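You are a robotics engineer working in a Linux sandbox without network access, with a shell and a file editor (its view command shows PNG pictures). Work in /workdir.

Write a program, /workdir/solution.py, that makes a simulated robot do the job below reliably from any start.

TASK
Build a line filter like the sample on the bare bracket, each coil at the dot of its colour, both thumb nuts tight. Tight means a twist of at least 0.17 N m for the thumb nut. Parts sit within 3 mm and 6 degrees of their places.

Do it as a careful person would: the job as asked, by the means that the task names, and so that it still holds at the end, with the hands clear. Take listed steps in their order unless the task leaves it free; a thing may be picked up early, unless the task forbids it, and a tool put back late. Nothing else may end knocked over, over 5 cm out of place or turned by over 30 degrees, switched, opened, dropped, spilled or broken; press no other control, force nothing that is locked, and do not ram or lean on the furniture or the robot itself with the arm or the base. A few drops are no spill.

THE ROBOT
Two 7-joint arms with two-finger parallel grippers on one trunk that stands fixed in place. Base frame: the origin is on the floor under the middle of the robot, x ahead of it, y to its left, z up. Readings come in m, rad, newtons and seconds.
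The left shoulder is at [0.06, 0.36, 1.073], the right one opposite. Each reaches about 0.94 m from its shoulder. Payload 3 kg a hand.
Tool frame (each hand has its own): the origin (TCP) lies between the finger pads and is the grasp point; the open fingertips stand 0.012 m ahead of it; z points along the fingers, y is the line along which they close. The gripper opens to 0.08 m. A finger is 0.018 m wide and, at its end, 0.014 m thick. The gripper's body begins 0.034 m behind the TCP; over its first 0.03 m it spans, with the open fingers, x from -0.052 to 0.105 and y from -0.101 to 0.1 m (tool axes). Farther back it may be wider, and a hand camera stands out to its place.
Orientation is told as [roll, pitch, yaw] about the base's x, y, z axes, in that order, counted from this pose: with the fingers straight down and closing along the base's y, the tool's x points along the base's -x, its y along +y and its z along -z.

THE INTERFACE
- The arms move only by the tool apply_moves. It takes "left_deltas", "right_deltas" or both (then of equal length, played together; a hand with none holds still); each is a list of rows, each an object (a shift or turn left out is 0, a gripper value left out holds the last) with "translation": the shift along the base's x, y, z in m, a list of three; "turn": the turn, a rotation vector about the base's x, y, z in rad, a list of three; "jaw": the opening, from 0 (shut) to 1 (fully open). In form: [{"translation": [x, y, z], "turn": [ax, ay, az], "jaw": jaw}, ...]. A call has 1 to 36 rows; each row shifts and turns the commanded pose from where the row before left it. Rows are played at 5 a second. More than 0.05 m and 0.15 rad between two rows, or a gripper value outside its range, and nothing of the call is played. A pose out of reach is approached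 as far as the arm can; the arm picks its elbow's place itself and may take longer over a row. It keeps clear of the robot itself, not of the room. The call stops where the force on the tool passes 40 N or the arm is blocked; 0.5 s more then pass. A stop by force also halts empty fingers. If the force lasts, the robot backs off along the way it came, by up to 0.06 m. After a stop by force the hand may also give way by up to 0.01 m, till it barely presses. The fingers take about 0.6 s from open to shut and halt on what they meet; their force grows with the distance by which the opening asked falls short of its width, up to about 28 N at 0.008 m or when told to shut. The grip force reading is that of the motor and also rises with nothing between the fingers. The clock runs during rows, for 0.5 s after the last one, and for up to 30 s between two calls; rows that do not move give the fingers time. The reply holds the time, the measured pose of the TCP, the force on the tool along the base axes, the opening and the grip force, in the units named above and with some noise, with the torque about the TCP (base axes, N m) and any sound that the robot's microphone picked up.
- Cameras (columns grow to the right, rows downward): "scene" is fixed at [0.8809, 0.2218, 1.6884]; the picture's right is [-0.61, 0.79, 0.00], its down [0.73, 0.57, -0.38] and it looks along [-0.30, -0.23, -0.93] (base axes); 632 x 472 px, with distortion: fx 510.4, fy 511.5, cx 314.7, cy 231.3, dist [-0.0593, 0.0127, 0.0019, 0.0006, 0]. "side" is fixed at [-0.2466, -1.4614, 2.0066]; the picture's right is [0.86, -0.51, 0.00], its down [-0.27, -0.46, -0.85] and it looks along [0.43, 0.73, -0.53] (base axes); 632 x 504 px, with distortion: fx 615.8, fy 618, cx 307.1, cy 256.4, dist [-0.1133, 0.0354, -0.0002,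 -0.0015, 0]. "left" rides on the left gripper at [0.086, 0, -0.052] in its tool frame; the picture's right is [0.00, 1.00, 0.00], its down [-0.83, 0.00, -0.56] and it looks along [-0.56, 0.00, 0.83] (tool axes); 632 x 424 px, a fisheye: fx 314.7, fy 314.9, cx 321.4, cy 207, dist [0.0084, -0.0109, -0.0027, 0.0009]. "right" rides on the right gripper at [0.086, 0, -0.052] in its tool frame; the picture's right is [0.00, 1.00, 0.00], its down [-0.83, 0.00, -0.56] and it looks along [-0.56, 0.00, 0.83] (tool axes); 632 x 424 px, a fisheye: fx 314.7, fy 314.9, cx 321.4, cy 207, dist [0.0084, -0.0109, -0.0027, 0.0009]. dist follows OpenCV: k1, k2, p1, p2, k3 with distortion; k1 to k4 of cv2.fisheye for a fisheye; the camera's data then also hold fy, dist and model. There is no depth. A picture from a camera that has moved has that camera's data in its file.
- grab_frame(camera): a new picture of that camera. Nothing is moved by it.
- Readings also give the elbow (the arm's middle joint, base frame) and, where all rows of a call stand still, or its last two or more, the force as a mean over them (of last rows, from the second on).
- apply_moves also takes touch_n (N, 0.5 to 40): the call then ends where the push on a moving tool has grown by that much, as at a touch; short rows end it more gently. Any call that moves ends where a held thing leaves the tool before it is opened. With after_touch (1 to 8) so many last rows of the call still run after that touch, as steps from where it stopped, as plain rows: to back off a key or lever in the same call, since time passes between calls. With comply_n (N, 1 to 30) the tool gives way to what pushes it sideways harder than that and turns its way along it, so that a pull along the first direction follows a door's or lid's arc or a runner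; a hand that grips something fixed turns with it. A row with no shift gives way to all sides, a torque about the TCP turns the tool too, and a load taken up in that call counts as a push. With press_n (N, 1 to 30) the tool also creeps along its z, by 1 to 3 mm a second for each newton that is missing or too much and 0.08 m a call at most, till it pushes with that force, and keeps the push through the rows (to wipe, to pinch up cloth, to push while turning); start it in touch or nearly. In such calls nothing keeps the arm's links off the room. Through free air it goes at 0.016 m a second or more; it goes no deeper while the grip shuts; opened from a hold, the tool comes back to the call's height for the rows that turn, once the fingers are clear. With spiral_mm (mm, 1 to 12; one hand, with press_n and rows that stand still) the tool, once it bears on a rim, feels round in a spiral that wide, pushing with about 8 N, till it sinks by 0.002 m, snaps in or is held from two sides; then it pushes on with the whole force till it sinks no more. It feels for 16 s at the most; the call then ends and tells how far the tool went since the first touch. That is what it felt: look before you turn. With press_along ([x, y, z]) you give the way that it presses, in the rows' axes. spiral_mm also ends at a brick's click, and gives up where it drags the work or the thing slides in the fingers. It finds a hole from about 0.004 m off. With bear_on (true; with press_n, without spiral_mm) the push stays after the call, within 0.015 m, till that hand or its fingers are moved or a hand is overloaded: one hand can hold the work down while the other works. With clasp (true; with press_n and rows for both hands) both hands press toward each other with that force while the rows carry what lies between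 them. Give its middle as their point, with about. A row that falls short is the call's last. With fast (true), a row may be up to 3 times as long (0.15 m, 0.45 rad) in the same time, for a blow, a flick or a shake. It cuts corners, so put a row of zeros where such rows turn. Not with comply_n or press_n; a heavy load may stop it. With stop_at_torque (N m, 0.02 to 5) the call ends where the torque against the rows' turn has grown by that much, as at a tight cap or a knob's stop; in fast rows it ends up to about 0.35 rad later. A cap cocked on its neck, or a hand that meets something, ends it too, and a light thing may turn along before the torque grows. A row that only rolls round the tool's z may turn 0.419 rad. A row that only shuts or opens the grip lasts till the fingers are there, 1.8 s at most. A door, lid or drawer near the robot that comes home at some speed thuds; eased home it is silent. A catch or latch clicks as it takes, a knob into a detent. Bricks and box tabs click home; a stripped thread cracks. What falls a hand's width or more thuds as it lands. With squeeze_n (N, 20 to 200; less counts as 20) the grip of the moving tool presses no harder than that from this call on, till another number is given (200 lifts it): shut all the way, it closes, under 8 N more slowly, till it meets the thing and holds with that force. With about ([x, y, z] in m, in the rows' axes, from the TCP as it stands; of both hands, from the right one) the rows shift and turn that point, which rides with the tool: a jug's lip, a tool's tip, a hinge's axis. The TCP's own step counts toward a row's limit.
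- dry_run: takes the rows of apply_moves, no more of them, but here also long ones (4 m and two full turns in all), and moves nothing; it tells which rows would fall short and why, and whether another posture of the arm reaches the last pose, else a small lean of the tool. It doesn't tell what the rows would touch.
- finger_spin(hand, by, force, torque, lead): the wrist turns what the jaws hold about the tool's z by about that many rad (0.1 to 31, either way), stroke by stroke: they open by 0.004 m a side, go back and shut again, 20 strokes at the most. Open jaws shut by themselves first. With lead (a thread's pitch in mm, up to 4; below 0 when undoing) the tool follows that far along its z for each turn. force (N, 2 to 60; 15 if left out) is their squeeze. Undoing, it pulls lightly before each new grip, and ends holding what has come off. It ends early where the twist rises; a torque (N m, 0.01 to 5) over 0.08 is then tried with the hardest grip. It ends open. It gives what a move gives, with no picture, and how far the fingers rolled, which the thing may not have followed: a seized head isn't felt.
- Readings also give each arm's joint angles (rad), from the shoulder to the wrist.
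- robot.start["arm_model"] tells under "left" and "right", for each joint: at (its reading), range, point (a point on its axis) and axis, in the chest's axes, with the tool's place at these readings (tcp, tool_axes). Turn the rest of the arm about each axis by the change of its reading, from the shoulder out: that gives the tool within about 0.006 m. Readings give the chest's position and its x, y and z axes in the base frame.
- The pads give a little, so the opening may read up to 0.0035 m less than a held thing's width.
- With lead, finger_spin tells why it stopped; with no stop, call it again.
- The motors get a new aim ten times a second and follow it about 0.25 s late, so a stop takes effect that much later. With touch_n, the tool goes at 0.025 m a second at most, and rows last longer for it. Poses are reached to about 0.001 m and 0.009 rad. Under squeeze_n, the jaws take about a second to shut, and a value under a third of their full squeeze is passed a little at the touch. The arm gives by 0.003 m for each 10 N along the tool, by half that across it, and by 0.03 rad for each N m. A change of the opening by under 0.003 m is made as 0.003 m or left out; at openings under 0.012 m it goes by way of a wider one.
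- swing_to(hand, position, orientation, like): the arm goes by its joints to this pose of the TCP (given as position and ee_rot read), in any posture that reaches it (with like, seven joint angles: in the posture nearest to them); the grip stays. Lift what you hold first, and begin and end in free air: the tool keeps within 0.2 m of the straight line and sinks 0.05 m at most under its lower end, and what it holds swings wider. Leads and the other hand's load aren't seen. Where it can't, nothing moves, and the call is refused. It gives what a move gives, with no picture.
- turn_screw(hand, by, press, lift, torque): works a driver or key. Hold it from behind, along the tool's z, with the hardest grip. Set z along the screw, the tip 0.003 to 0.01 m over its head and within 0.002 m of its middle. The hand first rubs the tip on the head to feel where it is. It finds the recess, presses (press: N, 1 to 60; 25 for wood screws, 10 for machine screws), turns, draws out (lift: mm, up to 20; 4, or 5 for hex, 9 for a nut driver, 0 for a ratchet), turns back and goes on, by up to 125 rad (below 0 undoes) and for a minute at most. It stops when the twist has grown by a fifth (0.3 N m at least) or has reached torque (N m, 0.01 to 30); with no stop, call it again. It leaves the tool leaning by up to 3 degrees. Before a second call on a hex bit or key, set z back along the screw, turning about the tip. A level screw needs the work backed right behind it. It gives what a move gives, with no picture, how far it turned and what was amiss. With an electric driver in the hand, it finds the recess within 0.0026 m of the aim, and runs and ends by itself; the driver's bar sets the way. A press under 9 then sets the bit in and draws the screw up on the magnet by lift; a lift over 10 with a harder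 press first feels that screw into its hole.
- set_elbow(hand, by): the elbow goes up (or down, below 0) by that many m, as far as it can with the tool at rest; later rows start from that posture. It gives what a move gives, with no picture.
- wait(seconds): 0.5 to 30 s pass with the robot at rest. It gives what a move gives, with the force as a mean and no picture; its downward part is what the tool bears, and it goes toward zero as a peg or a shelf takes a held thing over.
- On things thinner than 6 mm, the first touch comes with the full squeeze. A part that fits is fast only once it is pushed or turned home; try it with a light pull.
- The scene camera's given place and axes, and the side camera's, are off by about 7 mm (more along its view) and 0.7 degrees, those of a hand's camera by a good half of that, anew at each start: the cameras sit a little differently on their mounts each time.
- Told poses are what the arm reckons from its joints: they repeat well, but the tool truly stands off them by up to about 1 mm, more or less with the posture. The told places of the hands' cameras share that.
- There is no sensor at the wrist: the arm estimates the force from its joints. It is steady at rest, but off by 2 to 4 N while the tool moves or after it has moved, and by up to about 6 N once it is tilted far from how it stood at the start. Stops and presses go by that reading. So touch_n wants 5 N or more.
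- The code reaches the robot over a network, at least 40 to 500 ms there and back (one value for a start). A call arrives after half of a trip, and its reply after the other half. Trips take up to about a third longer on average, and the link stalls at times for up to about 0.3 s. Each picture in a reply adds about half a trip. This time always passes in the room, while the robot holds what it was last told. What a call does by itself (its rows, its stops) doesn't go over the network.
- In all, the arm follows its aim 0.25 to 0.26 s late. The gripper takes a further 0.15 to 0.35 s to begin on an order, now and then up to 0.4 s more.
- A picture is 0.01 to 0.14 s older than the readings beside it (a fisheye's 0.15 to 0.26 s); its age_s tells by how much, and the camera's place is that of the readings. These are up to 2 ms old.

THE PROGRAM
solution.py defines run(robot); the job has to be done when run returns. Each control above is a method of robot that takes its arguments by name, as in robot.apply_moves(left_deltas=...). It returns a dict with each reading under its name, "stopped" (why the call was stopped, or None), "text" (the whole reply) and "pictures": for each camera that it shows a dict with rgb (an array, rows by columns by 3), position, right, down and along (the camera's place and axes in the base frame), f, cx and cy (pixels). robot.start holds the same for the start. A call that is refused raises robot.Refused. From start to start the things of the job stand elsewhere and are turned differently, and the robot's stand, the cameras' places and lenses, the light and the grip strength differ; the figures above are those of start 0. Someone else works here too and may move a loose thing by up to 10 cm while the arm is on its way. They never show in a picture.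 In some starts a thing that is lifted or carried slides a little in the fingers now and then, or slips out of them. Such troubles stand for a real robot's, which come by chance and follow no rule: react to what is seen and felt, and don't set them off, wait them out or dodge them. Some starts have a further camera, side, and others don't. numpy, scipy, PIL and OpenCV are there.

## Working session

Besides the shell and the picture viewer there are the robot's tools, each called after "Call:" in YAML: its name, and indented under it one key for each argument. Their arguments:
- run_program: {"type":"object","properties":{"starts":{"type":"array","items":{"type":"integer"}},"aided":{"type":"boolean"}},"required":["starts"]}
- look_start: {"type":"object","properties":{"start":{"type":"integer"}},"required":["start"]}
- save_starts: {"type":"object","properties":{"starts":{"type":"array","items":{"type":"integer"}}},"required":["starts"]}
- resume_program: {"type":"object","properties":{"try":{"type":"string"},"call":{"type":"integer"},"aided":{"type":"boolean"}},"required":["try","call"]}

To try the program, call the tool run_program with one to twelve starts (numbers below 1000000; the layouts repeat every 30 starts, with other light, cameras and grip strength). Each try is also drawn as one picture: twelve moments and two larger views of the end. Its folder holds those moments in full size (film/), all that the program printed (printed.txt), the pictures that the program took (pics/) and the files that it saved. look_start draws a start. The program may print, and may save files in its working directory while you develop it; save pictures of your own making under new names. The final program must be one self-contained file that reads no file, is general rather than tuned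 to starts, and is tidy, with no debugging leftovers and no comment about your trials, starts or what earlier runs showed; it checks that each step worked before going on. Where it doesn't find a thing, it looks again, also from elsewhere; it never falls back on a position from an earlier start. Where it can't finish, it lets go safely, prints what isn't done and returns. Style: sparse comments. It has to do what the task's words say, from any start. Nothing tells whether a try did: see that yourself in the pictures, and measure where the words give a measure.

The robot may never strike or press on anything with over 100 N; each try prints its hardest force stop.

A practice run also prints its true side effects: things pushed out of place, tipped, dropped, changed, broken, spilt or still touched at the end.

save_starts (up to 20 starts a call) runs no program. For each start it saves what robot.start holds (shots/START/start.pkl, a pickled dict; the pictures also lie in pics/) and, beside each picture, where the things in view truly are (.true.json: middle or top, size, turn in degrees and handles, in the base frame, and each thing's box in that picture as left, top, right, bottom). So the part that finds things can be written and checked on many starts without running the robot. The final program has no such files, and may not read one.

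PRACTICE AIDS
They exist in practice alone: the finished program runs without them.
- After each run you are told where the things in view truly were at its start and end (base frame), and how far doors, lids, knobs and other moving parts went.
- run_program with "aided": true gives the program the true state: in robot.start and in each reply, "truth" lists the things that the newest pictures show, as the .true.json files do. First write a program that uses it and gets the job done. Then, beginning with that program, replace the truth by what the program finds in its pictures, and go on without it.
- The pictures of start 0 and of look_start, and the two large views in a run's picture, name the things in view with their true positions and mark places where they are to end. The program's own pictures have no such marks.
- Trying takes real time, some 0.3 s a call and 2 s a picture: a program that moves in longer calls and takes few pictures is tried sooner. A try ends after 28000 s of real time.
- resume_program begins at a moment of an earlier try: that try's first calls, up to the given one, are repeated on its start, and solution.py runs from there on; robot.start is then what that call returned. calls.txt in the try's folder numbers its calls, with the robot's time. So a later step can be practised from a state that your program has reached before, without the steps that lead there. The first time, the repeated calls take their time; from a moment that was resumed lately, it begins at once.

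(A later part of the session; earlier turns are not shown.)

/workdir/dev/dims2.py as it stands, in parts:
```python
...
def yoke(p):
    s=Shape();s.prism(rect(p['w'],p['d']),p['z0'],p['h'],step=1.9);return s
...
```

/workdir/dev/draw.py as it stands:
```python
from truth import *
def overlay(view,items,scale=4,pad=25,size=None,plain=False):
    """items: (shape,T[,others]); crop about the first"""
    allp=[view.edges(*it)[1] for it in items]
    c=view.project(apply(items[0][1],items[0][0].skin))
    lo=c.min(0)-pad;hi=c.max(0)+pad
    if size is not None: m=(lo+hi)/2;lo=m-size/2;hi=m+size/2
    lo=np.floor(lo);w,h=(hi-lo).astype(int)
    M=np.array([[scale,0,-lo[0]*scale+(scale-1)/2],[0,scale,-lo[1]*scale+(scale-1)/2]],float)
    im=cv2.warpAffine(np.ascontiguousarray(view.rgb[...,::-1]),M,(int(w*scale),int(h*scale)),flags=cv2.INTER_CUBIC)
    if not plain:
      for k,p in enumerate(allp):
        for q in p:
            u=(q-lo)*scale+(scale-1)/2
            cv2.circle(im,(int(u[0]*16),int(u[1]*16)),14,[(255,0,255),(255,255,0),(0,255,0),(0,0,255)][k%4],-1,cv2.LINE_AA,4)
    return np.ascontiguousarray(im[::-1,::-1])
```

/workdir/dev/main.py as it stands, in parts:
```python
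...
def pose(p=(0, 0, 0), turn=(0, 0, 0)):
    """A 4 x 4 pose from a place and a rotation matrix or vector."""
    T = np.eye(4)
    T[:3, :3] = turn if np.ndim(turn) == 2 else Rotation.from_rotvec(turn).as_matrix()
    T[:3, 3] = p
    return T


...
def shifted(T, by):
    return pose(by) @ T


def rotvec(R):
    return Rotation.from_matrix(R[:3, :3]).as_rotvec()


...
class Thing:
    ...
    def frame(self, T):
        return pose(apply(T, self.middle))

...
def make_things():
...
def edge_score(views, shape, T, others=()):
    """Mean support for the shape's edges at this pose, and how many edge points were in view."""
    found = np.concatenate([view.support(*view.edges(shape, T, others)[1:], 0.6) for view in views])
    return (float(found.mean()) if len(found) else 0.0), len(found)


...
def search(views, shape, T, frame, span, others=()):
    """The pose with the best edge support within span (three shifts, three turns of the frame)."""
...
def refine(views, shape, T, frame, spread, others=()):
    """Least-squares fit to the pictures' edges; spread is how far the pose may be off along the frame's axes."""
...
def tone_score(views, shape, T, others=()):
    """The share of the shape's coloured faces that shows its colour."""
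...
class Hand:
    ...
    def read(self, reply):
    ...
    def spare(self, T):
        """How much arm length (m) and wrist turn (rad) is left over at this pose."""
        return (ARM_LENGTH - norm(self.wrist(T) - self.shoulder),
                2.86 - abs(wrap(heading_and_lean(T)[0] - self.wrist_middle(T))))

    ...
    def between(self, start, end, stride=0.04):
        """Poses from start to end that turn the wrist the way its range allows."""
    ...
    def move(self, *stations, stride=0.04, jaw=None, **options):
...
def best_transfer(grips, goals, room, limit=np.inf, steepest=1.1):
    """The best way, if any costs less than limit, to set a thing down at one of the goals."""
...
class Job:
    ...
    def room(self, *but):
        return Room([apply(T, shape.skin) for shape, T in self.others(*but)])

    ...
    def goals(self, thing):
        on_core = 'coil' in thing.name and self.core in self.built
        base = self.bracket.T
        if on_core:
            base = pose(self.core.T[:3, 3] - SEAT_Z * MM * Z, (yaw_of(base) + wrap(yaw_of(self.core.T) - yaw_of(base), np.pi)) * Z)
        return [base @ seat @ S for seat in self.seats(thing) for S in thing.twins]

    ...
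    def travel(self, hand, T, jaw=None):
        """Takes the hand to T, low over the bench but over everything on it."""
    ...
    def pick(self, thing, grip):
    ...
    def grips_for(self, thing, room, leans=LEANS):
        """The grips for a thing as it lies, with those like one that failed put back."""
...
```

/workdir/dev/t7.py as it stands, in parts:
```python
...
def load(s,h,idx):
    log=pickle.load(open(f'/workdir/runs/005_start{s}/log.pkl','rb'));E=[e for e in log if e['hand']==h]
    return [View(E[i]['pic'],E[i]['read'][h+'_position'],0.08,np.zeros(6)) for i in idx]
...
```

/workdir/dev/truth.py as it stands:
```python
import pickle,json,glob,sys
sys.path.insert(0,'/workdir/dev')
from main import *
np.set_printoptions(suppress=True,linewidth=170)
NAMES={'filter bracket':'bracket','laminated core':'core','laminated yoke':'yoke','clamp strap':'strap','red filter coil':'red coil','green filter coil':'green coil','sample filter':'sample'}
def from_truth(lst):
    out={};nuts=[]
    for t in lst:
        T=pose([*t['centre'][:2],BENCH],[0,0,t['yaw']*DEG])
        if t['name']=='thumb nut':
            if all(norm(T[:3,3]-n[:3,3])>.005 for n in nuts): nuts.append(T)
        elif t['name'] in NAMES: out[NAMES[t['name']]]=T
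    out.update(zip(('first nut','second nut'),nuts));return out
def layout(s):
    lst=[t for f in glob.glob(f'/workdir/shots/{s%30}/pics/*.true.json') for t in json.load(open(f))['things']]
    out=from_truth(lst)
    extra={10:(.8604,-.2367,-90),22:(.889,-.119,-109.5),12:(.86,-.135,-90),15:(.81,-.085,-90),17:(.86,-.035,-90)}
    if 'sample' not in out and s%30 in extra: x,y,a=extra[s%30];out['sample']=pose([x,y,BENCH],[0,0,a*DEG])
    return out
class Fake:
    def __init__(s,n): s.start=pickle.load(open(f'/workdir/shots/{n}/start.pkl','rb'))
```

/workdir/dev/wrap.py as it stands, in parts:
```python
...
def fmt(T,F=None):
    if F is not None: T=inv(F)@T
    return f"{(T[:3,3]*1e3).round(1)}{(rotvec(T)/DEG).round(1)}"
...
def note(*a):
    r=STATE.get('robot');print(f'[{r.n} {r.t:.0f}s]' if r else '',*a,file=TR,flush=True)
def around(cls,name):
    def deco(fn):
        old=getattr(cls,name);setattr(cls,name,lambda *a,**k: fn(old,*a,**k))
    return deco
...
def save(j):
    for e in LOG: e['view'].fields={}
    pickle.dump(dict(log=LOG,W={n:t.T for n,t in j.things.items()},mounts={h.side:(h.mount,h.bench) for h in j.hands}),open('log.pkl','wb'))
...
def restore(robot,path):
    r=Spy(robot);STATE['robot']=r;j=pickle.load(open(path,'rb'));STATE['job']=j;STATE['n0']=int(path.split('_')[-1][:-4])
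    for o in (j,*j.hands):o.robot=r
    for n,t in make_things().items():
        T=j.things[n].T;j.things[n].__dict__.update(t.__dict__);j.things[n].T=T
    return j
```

```bash
cd /workdir; cat >> dev/wrap.py <<'E'
@around(Hand,'is_at')
def _(old,h,T,*a):
    r=old(h,T,*a)
    if not r and sys._getframe(2).f_code.co_name in('go','ease'): note('   OFF',((h.T-T)[:3,3]*1e3).round(1),rotvec(h.T@inv(T)).round(3),'spare',np.round(h.spare(T),4),'q',STATE['robot'].last[h.side+'_joint angles'],'F',STATE['robot'].last[h.side+'_ft_force'])
    return r
E
cat > solution.py <<'E'
import sys; sys.path.insert(0,'/workdir/dev')
from wrap import *
def run(robot):
    j=restore(robot,'/workdir/runs/020_start13/job_227.pkl');r=j.robot
    for h in j.hands: h.aim=None;h.read(robot.start)
    hand=j.hands[0];th=j.things['yoke']
    g=j.grips_for(th,j.room(th))[0];take=th.T@g.take
    note(g.hand.side,fmt(take),hand.spare(take),hand.spare(shifted(take,.05*Z)))
    for dz in (.05,.05,.03,.018,.05,.08):
        T=shifted(take,dz*Z)
        poses=hand.between(hand.aim,T)
        rows=[{'translation':(b-a)[:3,3].tolist(),'turn':rotvec(b@inv(a)).tolist()} for a,b in zip([hand.aim,*poses],poses)]
        if dz==.05 and hand.T[2,3]>.9: j.travel(hand,T,.08);continue
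        d=r.dry_run(left_deltas=rows);note('dry',{k:v for k,v in d.items() if k!='pictures'})
        hand.move(T);note(dz,((hand.T-T)[:3,3]*1e3).round(1),rotvec(hand.T@inv(T)).round(3),np.round(hand.spare(T),4),r.last['left_joint angles'])
    note(robot.start['arm_model']['left']['range'] if 'arm_model' in robot.start else '')
E
python3 - <<'E'
import pickle
s=pickle.load(open('/workdir/shots/13/start.pkl','rb'));print(s['arm_model']['left'])
E
```

```text
{'at': [0.10489, -0.22131, 0.09023, 2.48238, 0.02566, 0.87982, 0.17663], 'range': [[-2.86234, 2.86234], [-1.72788, 1.72788], [-2.86234, 2.86234], [0.10472, 3.03687], [-2.86234, 2.86234], [-0.57596, 3.12414], [-3.64774, 2.07694]], 'point': [[0.06, 0.36, 0.0], [0.06, 0.36, 0.0], [-0.009, 0.3673, 0.3083], [0.07, 0.3515, 0.3263], [0.4126, 0.2882, 0.1451], [0.4126, 0.2882, 0.1451], [0.4993, 0.2727, 0.0381]], 'axis': [[0.0, 0.0, -1.0], [0.1046, 0.9945, 0.0], [0.2182, -0.023, -0.9756], [0.1917, 0.9813, 0.0198], [-0.7586, 0.1353, 0.6374], [0.1757, 0.9845, 0.0], [0.0, 0.0, 1.0]], 'slides': [False, False, False, False, False, False, False], 'tcp': [0.4993, 0.2727, -0.0619], 'tool_axes': [[-1.0, -0.0001, 0.0], [-0.0001, 1.0, 0.0], [0.0, 0.0, -1.0]]}
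```

Call:
resume_program:
  try: "020_start13"
  call: 227
  aided: true

```text
start 13: the program ran to its end; ended at 507 s after 12 calls; force stops 0; side effects: none; picture: runs/021_start13/film.png
truly, at the start (base frame, m): filter bracket middle [0.72, 0.21, 0.81], turned 68.0 degrees; laminated core middle [0.884, 0.12, 0.788], turned -89.0 degrees; laminated yoke middle [0.756, -0.098, 0.767], turned 65.0 degrees; clamp strap middle [0.865, 0.233, 0.764], turned -75.0 degrees; red filter coil middle [0.682, 0.062, 0.78], turned -54.0 degrees; green filter coil middle [0.824, 0.342, 0.78], turned 60.0 degrees; thumb nut middle [0.674, -0.003, 0.766], turned -117.0 degrees; thumb nut middle [0.761, -0.02, 0.766], turned -46.0 degrees; sample filter middle [0.86, -0.035, 0.827], turned -90.0 degrees
truly, at the end (base frame, m): filter bracket middle [0.72, 0.21, 0.81], turned 68.0 degrees; laminated core middle [0.719, 0.21, 0.804], turned 68.0 degrees; laminated yoke middle [0.756, -0.098, 0.767], turned 65.0 degrees; clamp strap middle [0.865, 0.233, 0.764], turned -75.0 degrees; red filter coil middle [0.71, 0.188, 0.81], turned -111.0 degrees; green filter coil middle [0.728, 0.232, 0.81], turned -112.0 degrees; thumb nut middle [0.674, -0.003, 0.766], turned -117.0 degrees; thumb nut middle [0.761, -0.02, 0.766], turned -46.0 degrees; sample filter middle [0.86, -0.035, 0.827], turned -90.0 degrees; flat screwdriver middle [1.033, -0.02, 0.772], turned 5.0 degrees; hard disk middle [1.0, 0.095, 0.773], turned -84.0 degrees; mobile phone middle [1.012, -0.206, 0.765], turned -71.0 degrees; choke core middle [0.965, 0.208, 0.778], turned -70.0 degrees; copper coil middle [0.973, 0.198, 0.778], turned -70.0 degrees; copper coil middle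 [0.965, 0.221, 0.778], turned -70.0 degrees; steel yoke middle [0.994, 0.219, 0.778], turned -70.0 degrees
```

```bash
cd /workdir; sed 's/np.float64//g' runs/021_start13/trace.txt | cut -c1-420
```

```text
[0 0s] right [755.3 -97.9 773.6][ 39.4 175.6  -0. ] ((-0.031225762244302957), (1.9336382395332508)) ((-0.02672279815330969), (1.9336382395332508))
[1 0s] dry {'stopped': None, 'text': 'left hand would fall short: row 10, 11 (row 10: the arm is stretched; short by 0.024 m and 0.122 rad; no clear posture reaches the last pose from here; it does with the tool turned by [-0.227, -0.471, 0.0] rad about the base axes)', 'left hand would fall short': 'row 10, 11 (row 10: the arm is stretched; short by 0.024 m and 0.122 rad; no clear posture reaches the last pose from 
[2 499s] 0.05 [-0.5 50.1  5.9] [-0.004 -0.    -0.263] [-0.0267  1.9336] [-2.409, -1.435, 2.351, 0.482, 0.806, 1.367, -0.314]
[3 499s] dry {'stopped': None, 'text': 'left hand would fall short: row 1, 2 (row 1: the arm is stretched; short by 0.023 m and 0.122 rad; no clear posture reaches the last pose from here; it does with the tool turned by [-0.227, -0.471, 0.0] rad about the base axes)', 'left hand would fall short': 'row 1, 2 (row 1: the arm is stretched; short by 0.023 m and 0.122 rad; no clear posture reaches the last pose from here
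[4 501s] 0.05 [-1.6 48.2  5.9] [-0.004 -0.    -0.253] [-0.0267  1.9336] [-2.402, -1.433, 2.347, 0.49, 0.81, 1.363, -0.305]
[5 501s] dry {'stopped': None, 'text': 'left hand would fall short: row 1, 2 (row 1: the arm is stretched; short by 0.024 m and 0.105 rad; no clear posture reaches the last pose from here; it does with the tool turned by [-0.227, -0.471, 0.0] rad about the base axes)', 'left hand would fall short': 'row 1, 2 (row 1: the arm is stretched; short by 0.024 m and 0.105 rad; no clear posture reaches the last pose from here
[6 502s] 0.03 [-2.8 44.9 24.3] [-0.006 -0.001 -0.24 ] [-0.0281  1.9336] [-2.409, -1.443, 2.354, 0.464, 0.805, 1.367, -0.279]
[7 502s] dry {'stopped': None, 'text': 'left hand would fall short: row 1, 2 (row 1: the arm is stretched; short by 0.027 m and 0.105 rad; no clear posture reaches the last pose from here)', 'left hand would fall short': 'row 1, 2 (row 1: the arm is stretched; short by 0.027 m and 0.105 rad; no clear posture reaches the last pose from here)', 'truth': [{'name': 'filter bracket', 'centre': [0.72, 0.21, 0.81], 'size': 
[8 504s] 0.018 [-3.7 43.1 34.7] [-0.006 -0.002 -0.231] [-0.0292  1.9336] [-2.409, -1.449, 2.356, 0.459, 0.803, 1.363, -0.267]
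[9 504s] dry {'stopped': None, 'text': 'left hand would fall short: row 1, 2 (row 1: the arm is stretched; short by 0.019 m and 0.105 rad; no clear posture reaches the last pose from here; it does with the tool turned by [-0.227, -0.471, 0.0] rad about the base axes)', 'left hand would fall short': 'row 1, 2 (row 1: the arm is stretched; short by 0.019 m and 0.105 rad; no clear posture reaches the last pose from here
[10 505s] 0.05 [-4.8 40.6  2.3] [-0.006 -0.004 -0.215] [-0.0267  1.9336] [-2.409, -1.45, 2.36, 0.454, 0.799, 1.361, -0.246]
[11 505s] dry {'stopped': None, 'text': 'left hand would fall short: row 1, 2 (row 1: the arm is stretched; short by 0.022 m and 0.087 rad; no clear posture reaches the last pose from here; it does with the tool turned by [-0.227, -0.471, 0.0] rad about the base axes)', 'left hand would fall short': 'row 1, 2 (row 1: the arm is stretched; short by 0.022 m and 0.087 rad; no clear posture reaches the last pose from her
[12 507s] 0.08 [ -5.2  39.3 -25.6] [-0.008 -0.006 -0.208] [-0.0256  1.9336] [-2.405, -1.447, 2.358, 0.457, 0.801, 1.361, -0.237]
[12 507s] [[-2.86234, 2.86234], [-1.72788, 1.72788], [-2.86234, 2.86234], [0.10472, 3.03687], [-2.86234, 2.86234], [-0.57596, 3.12414], [-3.64774, 2.07694]]
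```

```bash
cd /workdir; cat > solution.py <<'E'
import sys; sys.path.insert(0,'/workdir/dev')
from wrap import *
def run(robot):
    j=restore(robot,'/workdir/runs/020_start13/job_227.pkl');r=j.robot
    for h in j.hands: h.aim=None;h.read(robot.start)
    hand=j.hands[0];th=j.things['yoke']
    room=j.room(th);g=best_transfer(j.grips_for(th,room),j.goals(th),room,steepest=.3).grip;take=th.T@g.take
    note(g.hand.side,fmt(take),hand.spare(take),hand.spare(shifted(take,.05*Z)))
    for k,dz in enumerate((.05,.05,.03,.018,.05,.08)):
        T=shifted(take,dz*Z)
        poses=hand.between(hand.aim,T)
        rows=[{'translation':(b-a)[:3,3].tolist(),'turn':rotvec(b@inv(a)).tolist()} for a,b in zip([hand.aim,*poses],poses)]
        d=r.dry_run(left_deltas=rows);note('dry',d['text'][:150])
        if k==0: j.travel(hand,T,.08)
        else: hand.move(T)
        note(dz,((hand.T-T)[:3,3]*1e3).round(1),rotvec(hand.T@inv(T)).round(3),np.round(hand.spare(T),4),r.last['left_joint angles'])
E
```

```text
(no output)
```

Call:
resume_program:
  try: "020_start13"
  call: 227

```text
start 13: the program ran to its end; ended at 507 s after 13 calls; force stops 0; side effects: none; picture: runs/022_start13/film.png
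truly, at the start (base frame, m): filter bracket middle [0.72, 0.21, 0.81], turned 68.0 degrees; laminated core middle [0.884, 0.12, 0.788], turned -89.0 degrees; laminated yoke middle [0.756, -0.098, 0.767], turned 65.0 degrees; clamp strap middle [0.865, 0.233, 0.764], turned -75.0 degrees; red filter coil middle [0.682, 0.062, 0.78], turned -54.0 degrees; green filter coil middle [0.824, 0.342, 0.78], turned 60.0 degrees; thumb nut middle [0.674, -0.003, 0.766], turned -117.0 degrees; thumb nut middle [0.761, -0.02, 0.766], turned -46.0 degrees; sample filter middle [0.86, -0.035, 0.827], turned -90.0 degrees
truly, at the end (base frame, m): filter bracket middle [0.72, 0.21, 0.81], turned 68.0 degrees; laminated core middle [0.719, 0.21, 0.804], turned 68.0 degrees; laminated yoke middle [0.756, -0.098, 0.767], turned 65.0 degrees; clamp strap middle [0.865, 0.233, 0.764], turned -75.0 degrees; red filter coil middle [0.71, 0.188, 0.81], turned -111.0 degrees; green filter coil middle [0.728, 0.232, 0.81], turned -112.0 degrees; thumb nut middle [0.674, -0.003, 0.766], turned -117.0 degrees; thumb nut middle [0.761, -0.02, 0.766], turned -46.0 degrees; sample filter middle [0.86, -0.035, 0.827], turned -90.0 degrees; flat screwdriver middle [1.033, -0.02, 0.772], turned 5.0 degrees; mobile phone middle [1.012, -0.206, 0.765], turned -71.0 degrees; hard disk middle [1.0, 0.095, 0.773], turned -84.0 degrees; choke core middle [0.965, 0.208, 0.778], turned -70.0 degrees; copper coil middle [0.973, 0.198, 0.778], turned -70.0 degrees; copper coil middle [0.965, 0.221, 0.778], turned -70.0 degrees; steel yoke middle [0.994, 0.219, 0.778], turned -70.0 degrees
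```

```bash
cd /workdir; sed 's/np.float64//g' runs/022_start13/trace.txt | cut -c1-250
```

```text
[0 0s] left [735.8 -88.7 777.8][147.1  92.9  -3.2] ((0.005707265215762036), (2.1963960870101515)) ((0.010735026260463743), (2.1963960870101515))
[1 0s]     dry_run every row is in reach
[1 0s] dry every row is in reach
[3 500s] 0.05 [ 0.5  0.8 -0.8] [ 0.004  0.001 -0.001] [0.0107 2.1964] [-2.295, -1.299, 2.48, 0.768, 0.775, 1.169, -1.676]
[4 500s]     dry_run every row is in reach
[4 500s] dry every row is in reach
[5 502s] 0.05 [ 0.3  0.4 -0.5] [ 0.003  0.001 -0.003] [0.0107 2.1964] [-2.293, -1.297, 2.48, 0.77, 0.775, 1.169, -1.676]
[6 502s]     dry_run every row is in reach
[6 502s] dry every row is in reach
[7 503s] 0.03 [1.  0.4 0.4] [ 0.003 -0.001 -0.003] [0.0091 2.1964] [-2.306, -1.339, 2.485, 0.738, 0.784, 1.154, -1.672]
[8 503s]     dry_run every row is in reach
[8 503s] dry every row is in reach
[9 504s] 0.018 [ 0.3 -0.1  0. ] [ 0.004  0.001 -0.003] [0.0079 2.1964] [-2.314, -1.367, 2.489, 0.714, 0.787, 1.145, -1.667]
[10 504s]     dry_run every row is in reach
[10 504s] dry every row is in reach
[11 506s] 0.05 [ 0.2 -0.2  0.2] [ 0.001 -0.    -0.003] [0.0107 2.1964] [-2.288, -1.299, 2.468, 0.771, 0.787, 1.171, -1.679]
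[12 506s]     dry_run every row is in reach
[12 506s] dry every row is in reach
[13 507s] 0.08 [ 0.8  0.7 -1.4] [ 0.003  0.001 -0.001] [0.0121 2.1964] [-2.278, -1.251, 2.45, 0.792, 0.784, 1.206, -1.679]
```

```bash
cd /workdir; sed -n 226,234p runs/020_start13/calls.txt; cat > solution.py <<'E'
import sys; sys.path.insert(0,'/workdir/dev')
from wrap import *
def run(robot):
    j=restore(robot,'/workdir/runs/020_start13/job_227.pkl');r=j.robot
    for h in j.hands: h.aim=None;h.read(robot.start)
    hand=j.hands[0];th=j.things['yoke']
    room=j.room(th);g=best_transfer(j.grips_for(th,room),j.goals(th),room,steepest=.3).grip;take=th.T@g.take
    try: j.pick(th,g)
    except Trouble: note(r.last['text'])
    save(j)
E
```

```text
226 493.0 s wait
227 493.3 s grab_frame
228 500.2 s apply_moves
229 501.5 s wait
230 501.8 s grab_frame
231 503.2 s apply_moves
232 504.5 s wait
233 506.3 s apply_moves
234 507.7 s wait
```

Call:
resume_program:
  try: "020_start13"
  call: 227

```text
start 13: the program ran to its end; ended at 511 s after 9 calls; force stops 0; side effects: wj yoke is still touched; picture: runs/023_start13/film.png
truly, at the start (base frame, m): filter bracket middle [0.72, 0.21, 0.81], turned 68.0 degrees; laminated core middle [0.884, 0.12, 0.788], turned -89.0 degrees; laminated yoke middle [0.756, -0.098, 0.767], turned 65.0 degrees; clamp strap middle [0.865, 0.233, 0.764], turned -75.0 degrees; red filter coil middle [0.682, 0.062, 0.78], turned -54.0 degrees; green filter coil middle [0.824, 0.342, 0.78], turned 60.0 degrees; thumb nut middle [0.674, -0.003, 0.766], turned -117.0 degrees; thumb nut middle [0.761, -0.02, 0.766], turned -46.0 degrees; sample filter middle [0.86, -0.035, 0.827], turned -90.0 degrees
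truly, at the end (base frame, m): filter bracket middle [0.72, 0.21, 0.81], turned 68.0 degrees; laminated core middle [0.719, 0.21, 0.804], turned 68.0 degrees; laminated yoke middle [0.736, -0.09, 0.782], turned 64.0 degrees; clamp strap middle [0.865, 0.233, 0.764], turned -75.0 degrees; red filter coil middle [0.71, 0.188, 0.81], turned -111.0 degrees; green filter coil middle [0.728, 0.232, 0.81], turned -112.0 degrees; thumb nut middle [0.674, -0.003, 0.766], turned -117.0 degrees; thumb nut middle [0.761, -0.02, 0.766], turned -46.0 degrees; sample filter middle [0.86, -0.035, 0.827], turned -90.0 degrees; flat screwdriver middle [1.033, -0.02, 0.772], turned 5.0 degrees; mobile phone middle [1.012, -0.206, 0.765], turned -71.0 degrees; hard disk middle [1.0, 0.095, 0.773], turned -84.0 degrees; choke core middle [0.965, 0.208, 0.778], turned -70.0 degrees; copper coil middle [0.973, 0.198, 0.778], turned -70.0 degrees; copper coil middle [0.965, 0.221, 0.778], turned -70.0 degrees; steel yoke middle [0.994, 0.219, 0.778], turned -70.0 degrees
```

```bash
cd /workdir; sed 's/np.float64//g' runs/023_start13/trace.txt | cut -c1-250
```

```text
[0 0s] PICK yoke left cost 4.3 at [ 0. -0. 14.] w 0.022 lean 5 tilt 4 open 80 from [ 0.755 -0.098  0.76 ]
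[4 501s]   #0 refit yoke True [ 0.5 -0.3  0.3][-0.   0.   0.1] [  0.72 147.  ] 
[9 510s]   gap 0.0216
```

```bash
cd /workdir/dev; cat > t22.py <<'E'
from draw import *;from mont import mont
import glob
th=make_things();y=th['yoke'];ims=[];out=[]
for f in sorted(glob.glob('/workdir/runs/0[12]*/log.pkl')):
    if int(f.split('/')[-2][:3])<17: continue
    log=pickle.load(open(f,'rb'))['log']
    for i,e in enumerate(log):
        T=e['W']['yoke']
        if T is None or not e['tag'].startswith('look_at') or not e['truth']: continue
        v=e['view']
        if norm(v.tool[:2,3]-T[:2,3])>.07 or e['load']: continue
        tr=[t for t in e['truth'] if t['name']=='laminated yoke']
        if not tr: continue
        G=pose(np.r_[tr[0]['centre'][:2],T[2,3]],Z*tr[0]['yaw']*DEG)
        if norm(G[:2,3]-T[:2,3])>.01: continue
        oth=[(th[n].shape,W) for n,W in e['W'].items() if W is not None and n!='yoke']
        if edge_score([v],y.shape,T,oth)[1]<60: continue
        v.fields={};out.append((f.split('/')[-2],i,v,T,G,oth))
pickle.dump(out,open('/tmp/yoke.pkl','wb'));print(len(out))
for n,i,v,T,G,oth in out:
    r=[]
    for span,turn in((2*MM,.04),(5*MM,.08)):
        F=search([v],y.shape,T,y.frame(T),[span,span,0,0,0,turn],oth);F=refine([v],y.shape,F,y.frame(F),[2*MM,2*MM,.35*MM,1e-4,1e-4,.03],oth)
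        r+=[((inv(G)@F)[:2,3]*1e3).round(1),round(edge_score([v],y.shape,F,oth)[0],2),round(tone_score([v],y.shape,F,oth),2)]
    print(n,i,round(T[2,3],2),((inv(G)@T)[:2,3]*1e3).round(1),*r)
E
export OMP_NUM_THREADS=1; python3 t22.py
```

```text
22
017_start3 17 0.76 [ 0.1 -0.5] [ 0.7 -0.3] 0.69 0.82 [ 0.7 -0.3] 0.69 0.82
017_start3 29 0.76 [-0.4  0.6] [-0.6  0.6] 0.66 0.84 [-0.6  0.5] 0.66 0.84
017_start3 31 0.83 [0.  0.4] [-0.3  0.2] 0.7 0.86 [-0.3  0.2] 0.7 0.86
020_start10 48 0.76 [-0.6  1.4] [-0.4  0.6] 0.37 0.94 [-0.4 -3.6] 0.44 0.95
020_start10 57 0.76 [-0.8  1.5] [-0.9  0.5] 0.39 0.97 [-0.3 -5.7] 0.41 0.86
020_start13 44 0.76 [-0.2  0.7] [0.  0.3] 0.73 0.83 [0.  0.3] 0.73 0.83
020_start13 53 0.76 [-0.2  1. ] [-0.4  0.6] 0.85 0.94 [-0.4  0.7] 0.85 0.94
020_start13 54 0.76 [1. 0.] [-0.1 -0.1] 0.79 0.91 [-0.1 -0.1] 0.79 0.91
020_start13 56 0.83 [0.2 0.5] [-0.2  0.1] 0.56 0.94 [-0.2  0.1] 0.56 0.94
020_start17 28 0.76 [-0.2 -0.4] [ 0.1 -0.2] 0.69 0.83 [ 0.1 -0.2] 0.69 0.83
020_start17 30 0.83 [-0.6  0.2] [-0.8  0.2] 0.69 0.86 [-0.8  0.2] 0.69 0.86
020_start22 27 0.76 [-1.3  0.8] [-1.   1.5] 0.61 0.98 [-1.   1.5] 0.61 0.98
020_start22 29 0.83 [0.9 0.1] [1.1 0.8] 0.59 0.87 [1.1 0.8] 0.59 0.87
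020_start25 28 0.76 [-0.3 -0. ] [-0.1  0.2] 0.66 0.42 [-0.1  0.2] 0.66 0.42
020_start25 30 0.83 [ 0.1 -0.9] [0.3 0.2] 0.61 0.87 [0.3 0.2] 0.6 0.87
020_start27 17 0.76 [-0.2  0.3] [-0.6  0.5] 0.53 0.94 [-0.6  0.5] 0.53 0.94
020_start27 26 0.76 [-0.8  1. ] [-0.3  0.8] 0.57 0.76 [-0.3  0.8] 0.57 0.76
020_start27 28 0.83 [0.3 0.5] [0.4 0. ] 0.73 0.89 [0.4 0. ] 0.73 0.89
020_start6 37 0.76 [-1.   0.6] [-0.7  0.1] 0.73 0.83 [-0.7  0.1] 0.73 0.83
020_start6 39 0.83 [-0.4 -0.1] [-0.7 -0.2] 0.68 0.8 [ 1.4 -0.3] 0.62 0.81
020_start8 18 0.76 [-0.   0.4] [-0.7  0.6] 0.73 0.91 [-0.7  0.6] 0.73 0.91
020_start8 20 0.83 [-1.1  0.1] [-0.3 -0.5] 0.69 0.73 [-0.3 -0.5] 0.69 0.73
```

```bash
cd /workdir; for s in 17 27 8; do echo == $s; awk '/PICK (first|second) nut/{p=1} /TWIST/{p=0} p' runs/020_start$s/trace.txt | grep -v "finger_spin\|gap" | cut -c1-150 | awk '/PICK/{c=0} /refit .* nut.*inB/{c++} c<2'; done | sed 's/ \+/ /g'
```

```text
== 17
[213 382s] PICK first nut left cost 0.4 at [ 0. 0. 15.] w 0.024 lean 0 tilt 0 open 36 from [0.749 0.028 0.76 ]
[216 389s] #34 refit first nut True [ 0. -0.1 -0.7][0. 0. 0.] [ 0.84 79. ] 
[224 402s] #35 load [ 0.9 -0. -0.8] [ 0. 1.4 -0. ] [ 0.76 52. ]
[224 402s] #35 refit bracket True [-0. -1.6 -0.1][ 0. 0. -2.2] [ 0.72 285. ] 
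[226 405s] feel_in free [-0.1 -0.2 13.6]
[228 408s] feel_in stop [-0.4 -0.3 9.9]
[235 415s] feel_in stop [ 0.2 -0.2 10.1]
[238 418s] #36 load [ 0.1 0. -0.1] [-0. -0.3 0. ] [ 0.74 52. ]
[238 418s] #36 refit bracket True [ 0.1 -0.1 0.1][ 0. 0. -0.2] [ 0.74 290. ] 
[240 421s] feel_in free [-0.9 0.6 12.8]
[247 429s] feel_in stop [-0.5 0. 9.9]
[250 432s] feel_in stop [ 0.5 -0.4 10.7]
[257 440s] feel_in stop [ 0.2 0.6 10.5]
[261 444s] feel_in free [-1. 0.1 5.7]
[262 445s] lower free [0. 0. 0.1]
[265 448s] #37 refit first nut True [-0.4 0. 0.2][-0. 0. -0.] [ 0.71 78. ] inB [-51.4 -0.4 94.4][-0. 0. 60.]
[341 665s] PICK second nut left cost 2.6 at [-0. 0. 14.] w 0.024 lean 0 tilt 0 open 80 from [0.785 0.115 0.76 ]
[345 676s] #43 refit second nut True [-0.5 -0.1 -0.2][-0. -0. 0.] [ 0.85 79. ] 
[353 688s] #44 load [ 1.2 -0.1 0.2] [-0. -0.1 -0. ] [ 0.85 55. ]
[353 688s] #44 refit bracket True [-1. -1.6 -0.1][-0. 0. -0.1] [ 0.64 156. ] 
[355 691s] feel_in free [ 0.3 0.2 12.7]
[360 697s] feel_in free [ 0.2 -0.3 6. ]
[361 698s] lower free [ 0. 0. -0.6]
[364 700s] #45 refit second nut True [ 0.1 -0.4 0.1][-0. -0. -0.] [ 0.83 78. ] inB [51.2 0.4 94.3][ 0. -0. 165.]
== 27
[181 340s] PICK first nut right cost 0.4 at [ 0. 0. 15.] w 0.024 lean 0 tilt 0 open 36 from [ 0.692 -0.111 0.76 ]
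[185 352s] #32 refit first nut True [-0.2 -0.2 0.4][ 0. 0. -0.] [ 0.86 79. ] 
[193 365s] #33 load [ 0.2 -0.1 0.4] [ 0. 0.4 -0. ] [ 0.86 55. ]
[193 365s] #33 refit bracket True [ 1.3 -0.2 0.3][-0. 0. -0.1] [ 0.74 265. ] 
[195 368s] feel_in free [ 0.3 0.4 13.2]
[201 374s] feel_in stop [0.1 0. 9.3]
[204 378s] feel_in stop [-0.5 -0.1 8.7]
[207 381s] #34 load [ 0. 0. -0.] [0.1 0.2 0. ] [ 0.87 55. ]
[207 381s] #34 refit bracket True [ 0. 0. -0.][-0. 0. 0.] [ 0.73 264. ] 
[209 384s] feel_in free [ 0.5 0.7 12.7]
[212 388s] feel_in stop [-0.5 0.3 9. ]
[220 396s] feel_in stop [ 0.5 0.3 10. ]
[226 403s] feel_in stop [-0. 0.3 9.6]
[234 412s] feel_in free [-0.8 -0.2 6.7]
[235 412s] lower free [ 0. 0. -0.2]
[238 415s] #35 refit first nut True [-0.1 0.8 -0.1][ 0. 0. -0.] [ 0.82 79. ] inB [-52. -0.1 94.1][ 0. 0. 90.]
[311 663s] PICK second nut right cost 0.4 at [ 0. -0. 15.] w 0.024 lean 0 tilt 0 open 36 from [ 0.713 -0.156 0.76 ]
[314 672s] #41 refit second nut True [-0.6 -0.5 0.5][-0. 0. -0.] [ 0.82 79. ] 
[319 679s] SETDOWN second nut [ 648. -156. 760.][0. 0. 0.] lean 0
[322 685s] set_down stop [0.4 0. 0.7]
[324 688s] PICK second nut left cost 0.7 at [ 0. 0. 14.] w 0.024 lean 0 tilt 0 open 36 from [ 0.648 -0.156 0.76 ]
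[328 698s] #42 refit second nut True [ 0.6 0.4 -0.1][ 0. -0. -0.] [ 0.82 78. ] 
[336 713s] #43 load [-0.1 -0. -0.3] [ 0.2 -0. 0. ] [ 0.78 55. ]
[336 713s] #43 refit bracket True [-1. 0.9 -0.3][-0. -0. 0.] [ 0.83 91. ] 
[338 716s] feel_in free [ 0.2 1.7 13.3]
[345 724s] feel_in stop [0.3 0.5 9.3]
[350 730s] feel_in stop [ 0.2 -0.2 9.4]
[353 732s] #44 load [ 0. -0. -0.] [0.1 0.1 0. ] [ 0.78 55. ]
[353 732s] #44 refit bracket True [0. 0.4 0. ][-0. -0. -0.] [ 0.86 91. ] 
[355 735s] feel_in free [-0.4 -0.1 13. ]
[363 744s] feel_in stop [-0.1 -0.1 9.3]
[365 746s] feel_in stop [ 0.5 -0.1 9.8]
[373 755s] feel_in stop [0.4 0.1 9.4]
[379 762s] feel_in free [-0.3 -0. 6.6]
[380 762s] lower free [ 0. 0. -0.3]
[383 765s] #45 refit second nut True [0.6 0. 0.4][ 0. -0. -0.] [ 0.79 78. ] inB [50.7 -0.3 94.6][ -0. -0. -150.]
== 8
[161 322s] PICK first nut left cost 0.4 at [ 0. -0. 14.] w 0.024 lean 0 tilt 0 open 36 from [ 0.71 -0.045 0.76 ]
[164 330s] #24 refit first nut True [-0.5 0.4 -0.6][ 0. -0. 0.] [ 0.85 78. ] 
[172 345s] #25 load [ 0. -0. -0.5] [-0. -0.4 -0. ] [ 0.84 55. ]
[172 345s] #25 refit bracket True [ 1. 0.5 -0.1][-0. 0. -0.1] [ 0.68 259. ] 
[174 349s] feel_in free [ 0.5 0.7 14. ]
[181 358s] feel_in stop [-0.1 0.5 9.2]
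[186 365s] feel_in stop [-0.2 0.8 9.2]
[189 368s] #26 load [ 0.1 0. -0.1] [-0. 0. 0.] [ 0.84 55. ]
[189 368s] #26 refit bracket True [-0.4 -0.2 0. ][-0. -0. -0.] [ 0.68 259. ] 
[191 372s] feel_in free [ 0.4 -0.7 13.2]
[194 376s] feel_in free [-0.3 0.5 6.3]
[195 377s] lower free [0. 0. 0.1]
[198 380s] #27 refit first nut True [ 0.5 -0.2 0.3][ 0. -0. -0.] [ 0.84 78. ] inB [-51.8 0.1 94.5][ -0. -0. -165.]
[274 620s] PICK second nut left cost 0.9 at [ 0. -0. 15.] w 0.024 lean 0 tilt 0 open 36 from [0.748 0.003 0.76 ]
[278 629s] #33 refit second nut True [-0.1 0.2 -0.5][-0. 0. 0.] [ 0.84 79. ] 
[286 646s] #34 load [ 0.2 0. -0.6] [ 0. 0.2 -0. ] [ 0.79 55. ]
[286 646s] #34 refit bracket True [-2.8 -1.3 0.1][0. 0. 0.6] [ 0.59 239. ] 
[288 650s] feel_in free [-0.2 -1.9 13. ]
[295 660s] feel_in stop [-0.4 -1. 5.4]
[296 661s] lower free [ 0. 0. -0.1]
[299 664s] #35 refit second nut True [-1.2 0.2 0.3][-0. 0. 0.] [ 0.8 78. ] inB [52.4 0.4 94.5][ 0. 0. -150.]
```

```bash
cd /workdir/dev; cat > t23.py <<'E'
from truth import *
import glob
for f in sorted(glob.glob(f'/workdir/runs/{sys.argv[1]}*/log.pkl')):
    log=pickle.load(open(f,'rb'))['log'];last=None;print(f.split('/')[-2],end=': ')
    for i,e in enumerate(log):
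        tr=[t for t in e['truth'] or [] if t['name']=='filter bracket']
        if not tr: continue
        p=np.array([tr[0]['centre'][0]*1e3,tr[0]['centre'][1]*1e3,tr[0]['yaw']])
        if last is not None and (abs(p-last)>1.5).any(): print(f"#{li}->#{i} {e['tag']}",(p-last).round(),end='; ')
        last,li=p,i
    print()
E
python3 t23.py 020; grep "\[\(19[0-9]\|20[0-9]\|21[0-3]\) " /workdir/runs/020_start17/trace.txt | cut -c1-170
```

```text
020_start10: 
020_start13: #66->#67 centre_on  [ 2.  0. -3.]; 
020_start17: 
020_start22: 
020_start25: 
020_start27: 
020_start6: 
020_start8: 
[191 352s]   #30 refit bracket True [ 0.2 -0.2 -0. ][-0.  -0.  -0.1] [  0.69 219.  ] 
[191 352s]   #30 refit yoke True [ 0.1 -0.2 -0. ][0.  0.  0.1] [  0.67 133.  ] inB [-0.1  0.2 72. ][   0.    -0.  -179.9]
[191 352s] PICK strap left cost 0.3 at [ 0.  0. 14.] w 0.029 lean 0 tilt 0 open 41 from [0.788 0.405 0.76 ]
[194 357s]   #31 refit strap True [-0.1 -0.2  0.1][0.  0.  0.2] [  0.66 142.  ] 
[199 365s]   gap 0.0285
[202 369s]   #32 load [-3.9 -0.2  0.7] [0.  0.6 0.2] [ 0.68 73.  ]
[202 369s]   #32 refit bracket True [-0.3 -0.  -0.1][-0.  -0.   0.1] [  0.67 182.  ] 
[204 372s]     feel_in free [ 0.2  1.4 14.8]
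[207 375s]     feel_in free [0.2 0.1 9.3]
[208 377s]     lower free [ 0.   0.  -0.4]
[213 382s]   #33 refit bracket True [0.  2.6 0.2][ 0.  -0.   2.3] [  0.64 166.  ] 
[213 382s]   #33 refit strap True [ 0.8  1.4 -0.1][ 0.  -0.  -2.5] [  0.68 113.  ] inB [-0.8 -1.4 79.9][  0.    0.  177.5]
[213 382s] PICK first nut left cost 0.4 at [ 0.  0. 15.] w 0.024 lean 0 tilt 0 open 36 from [0.749 0.028 0.76 ]
```

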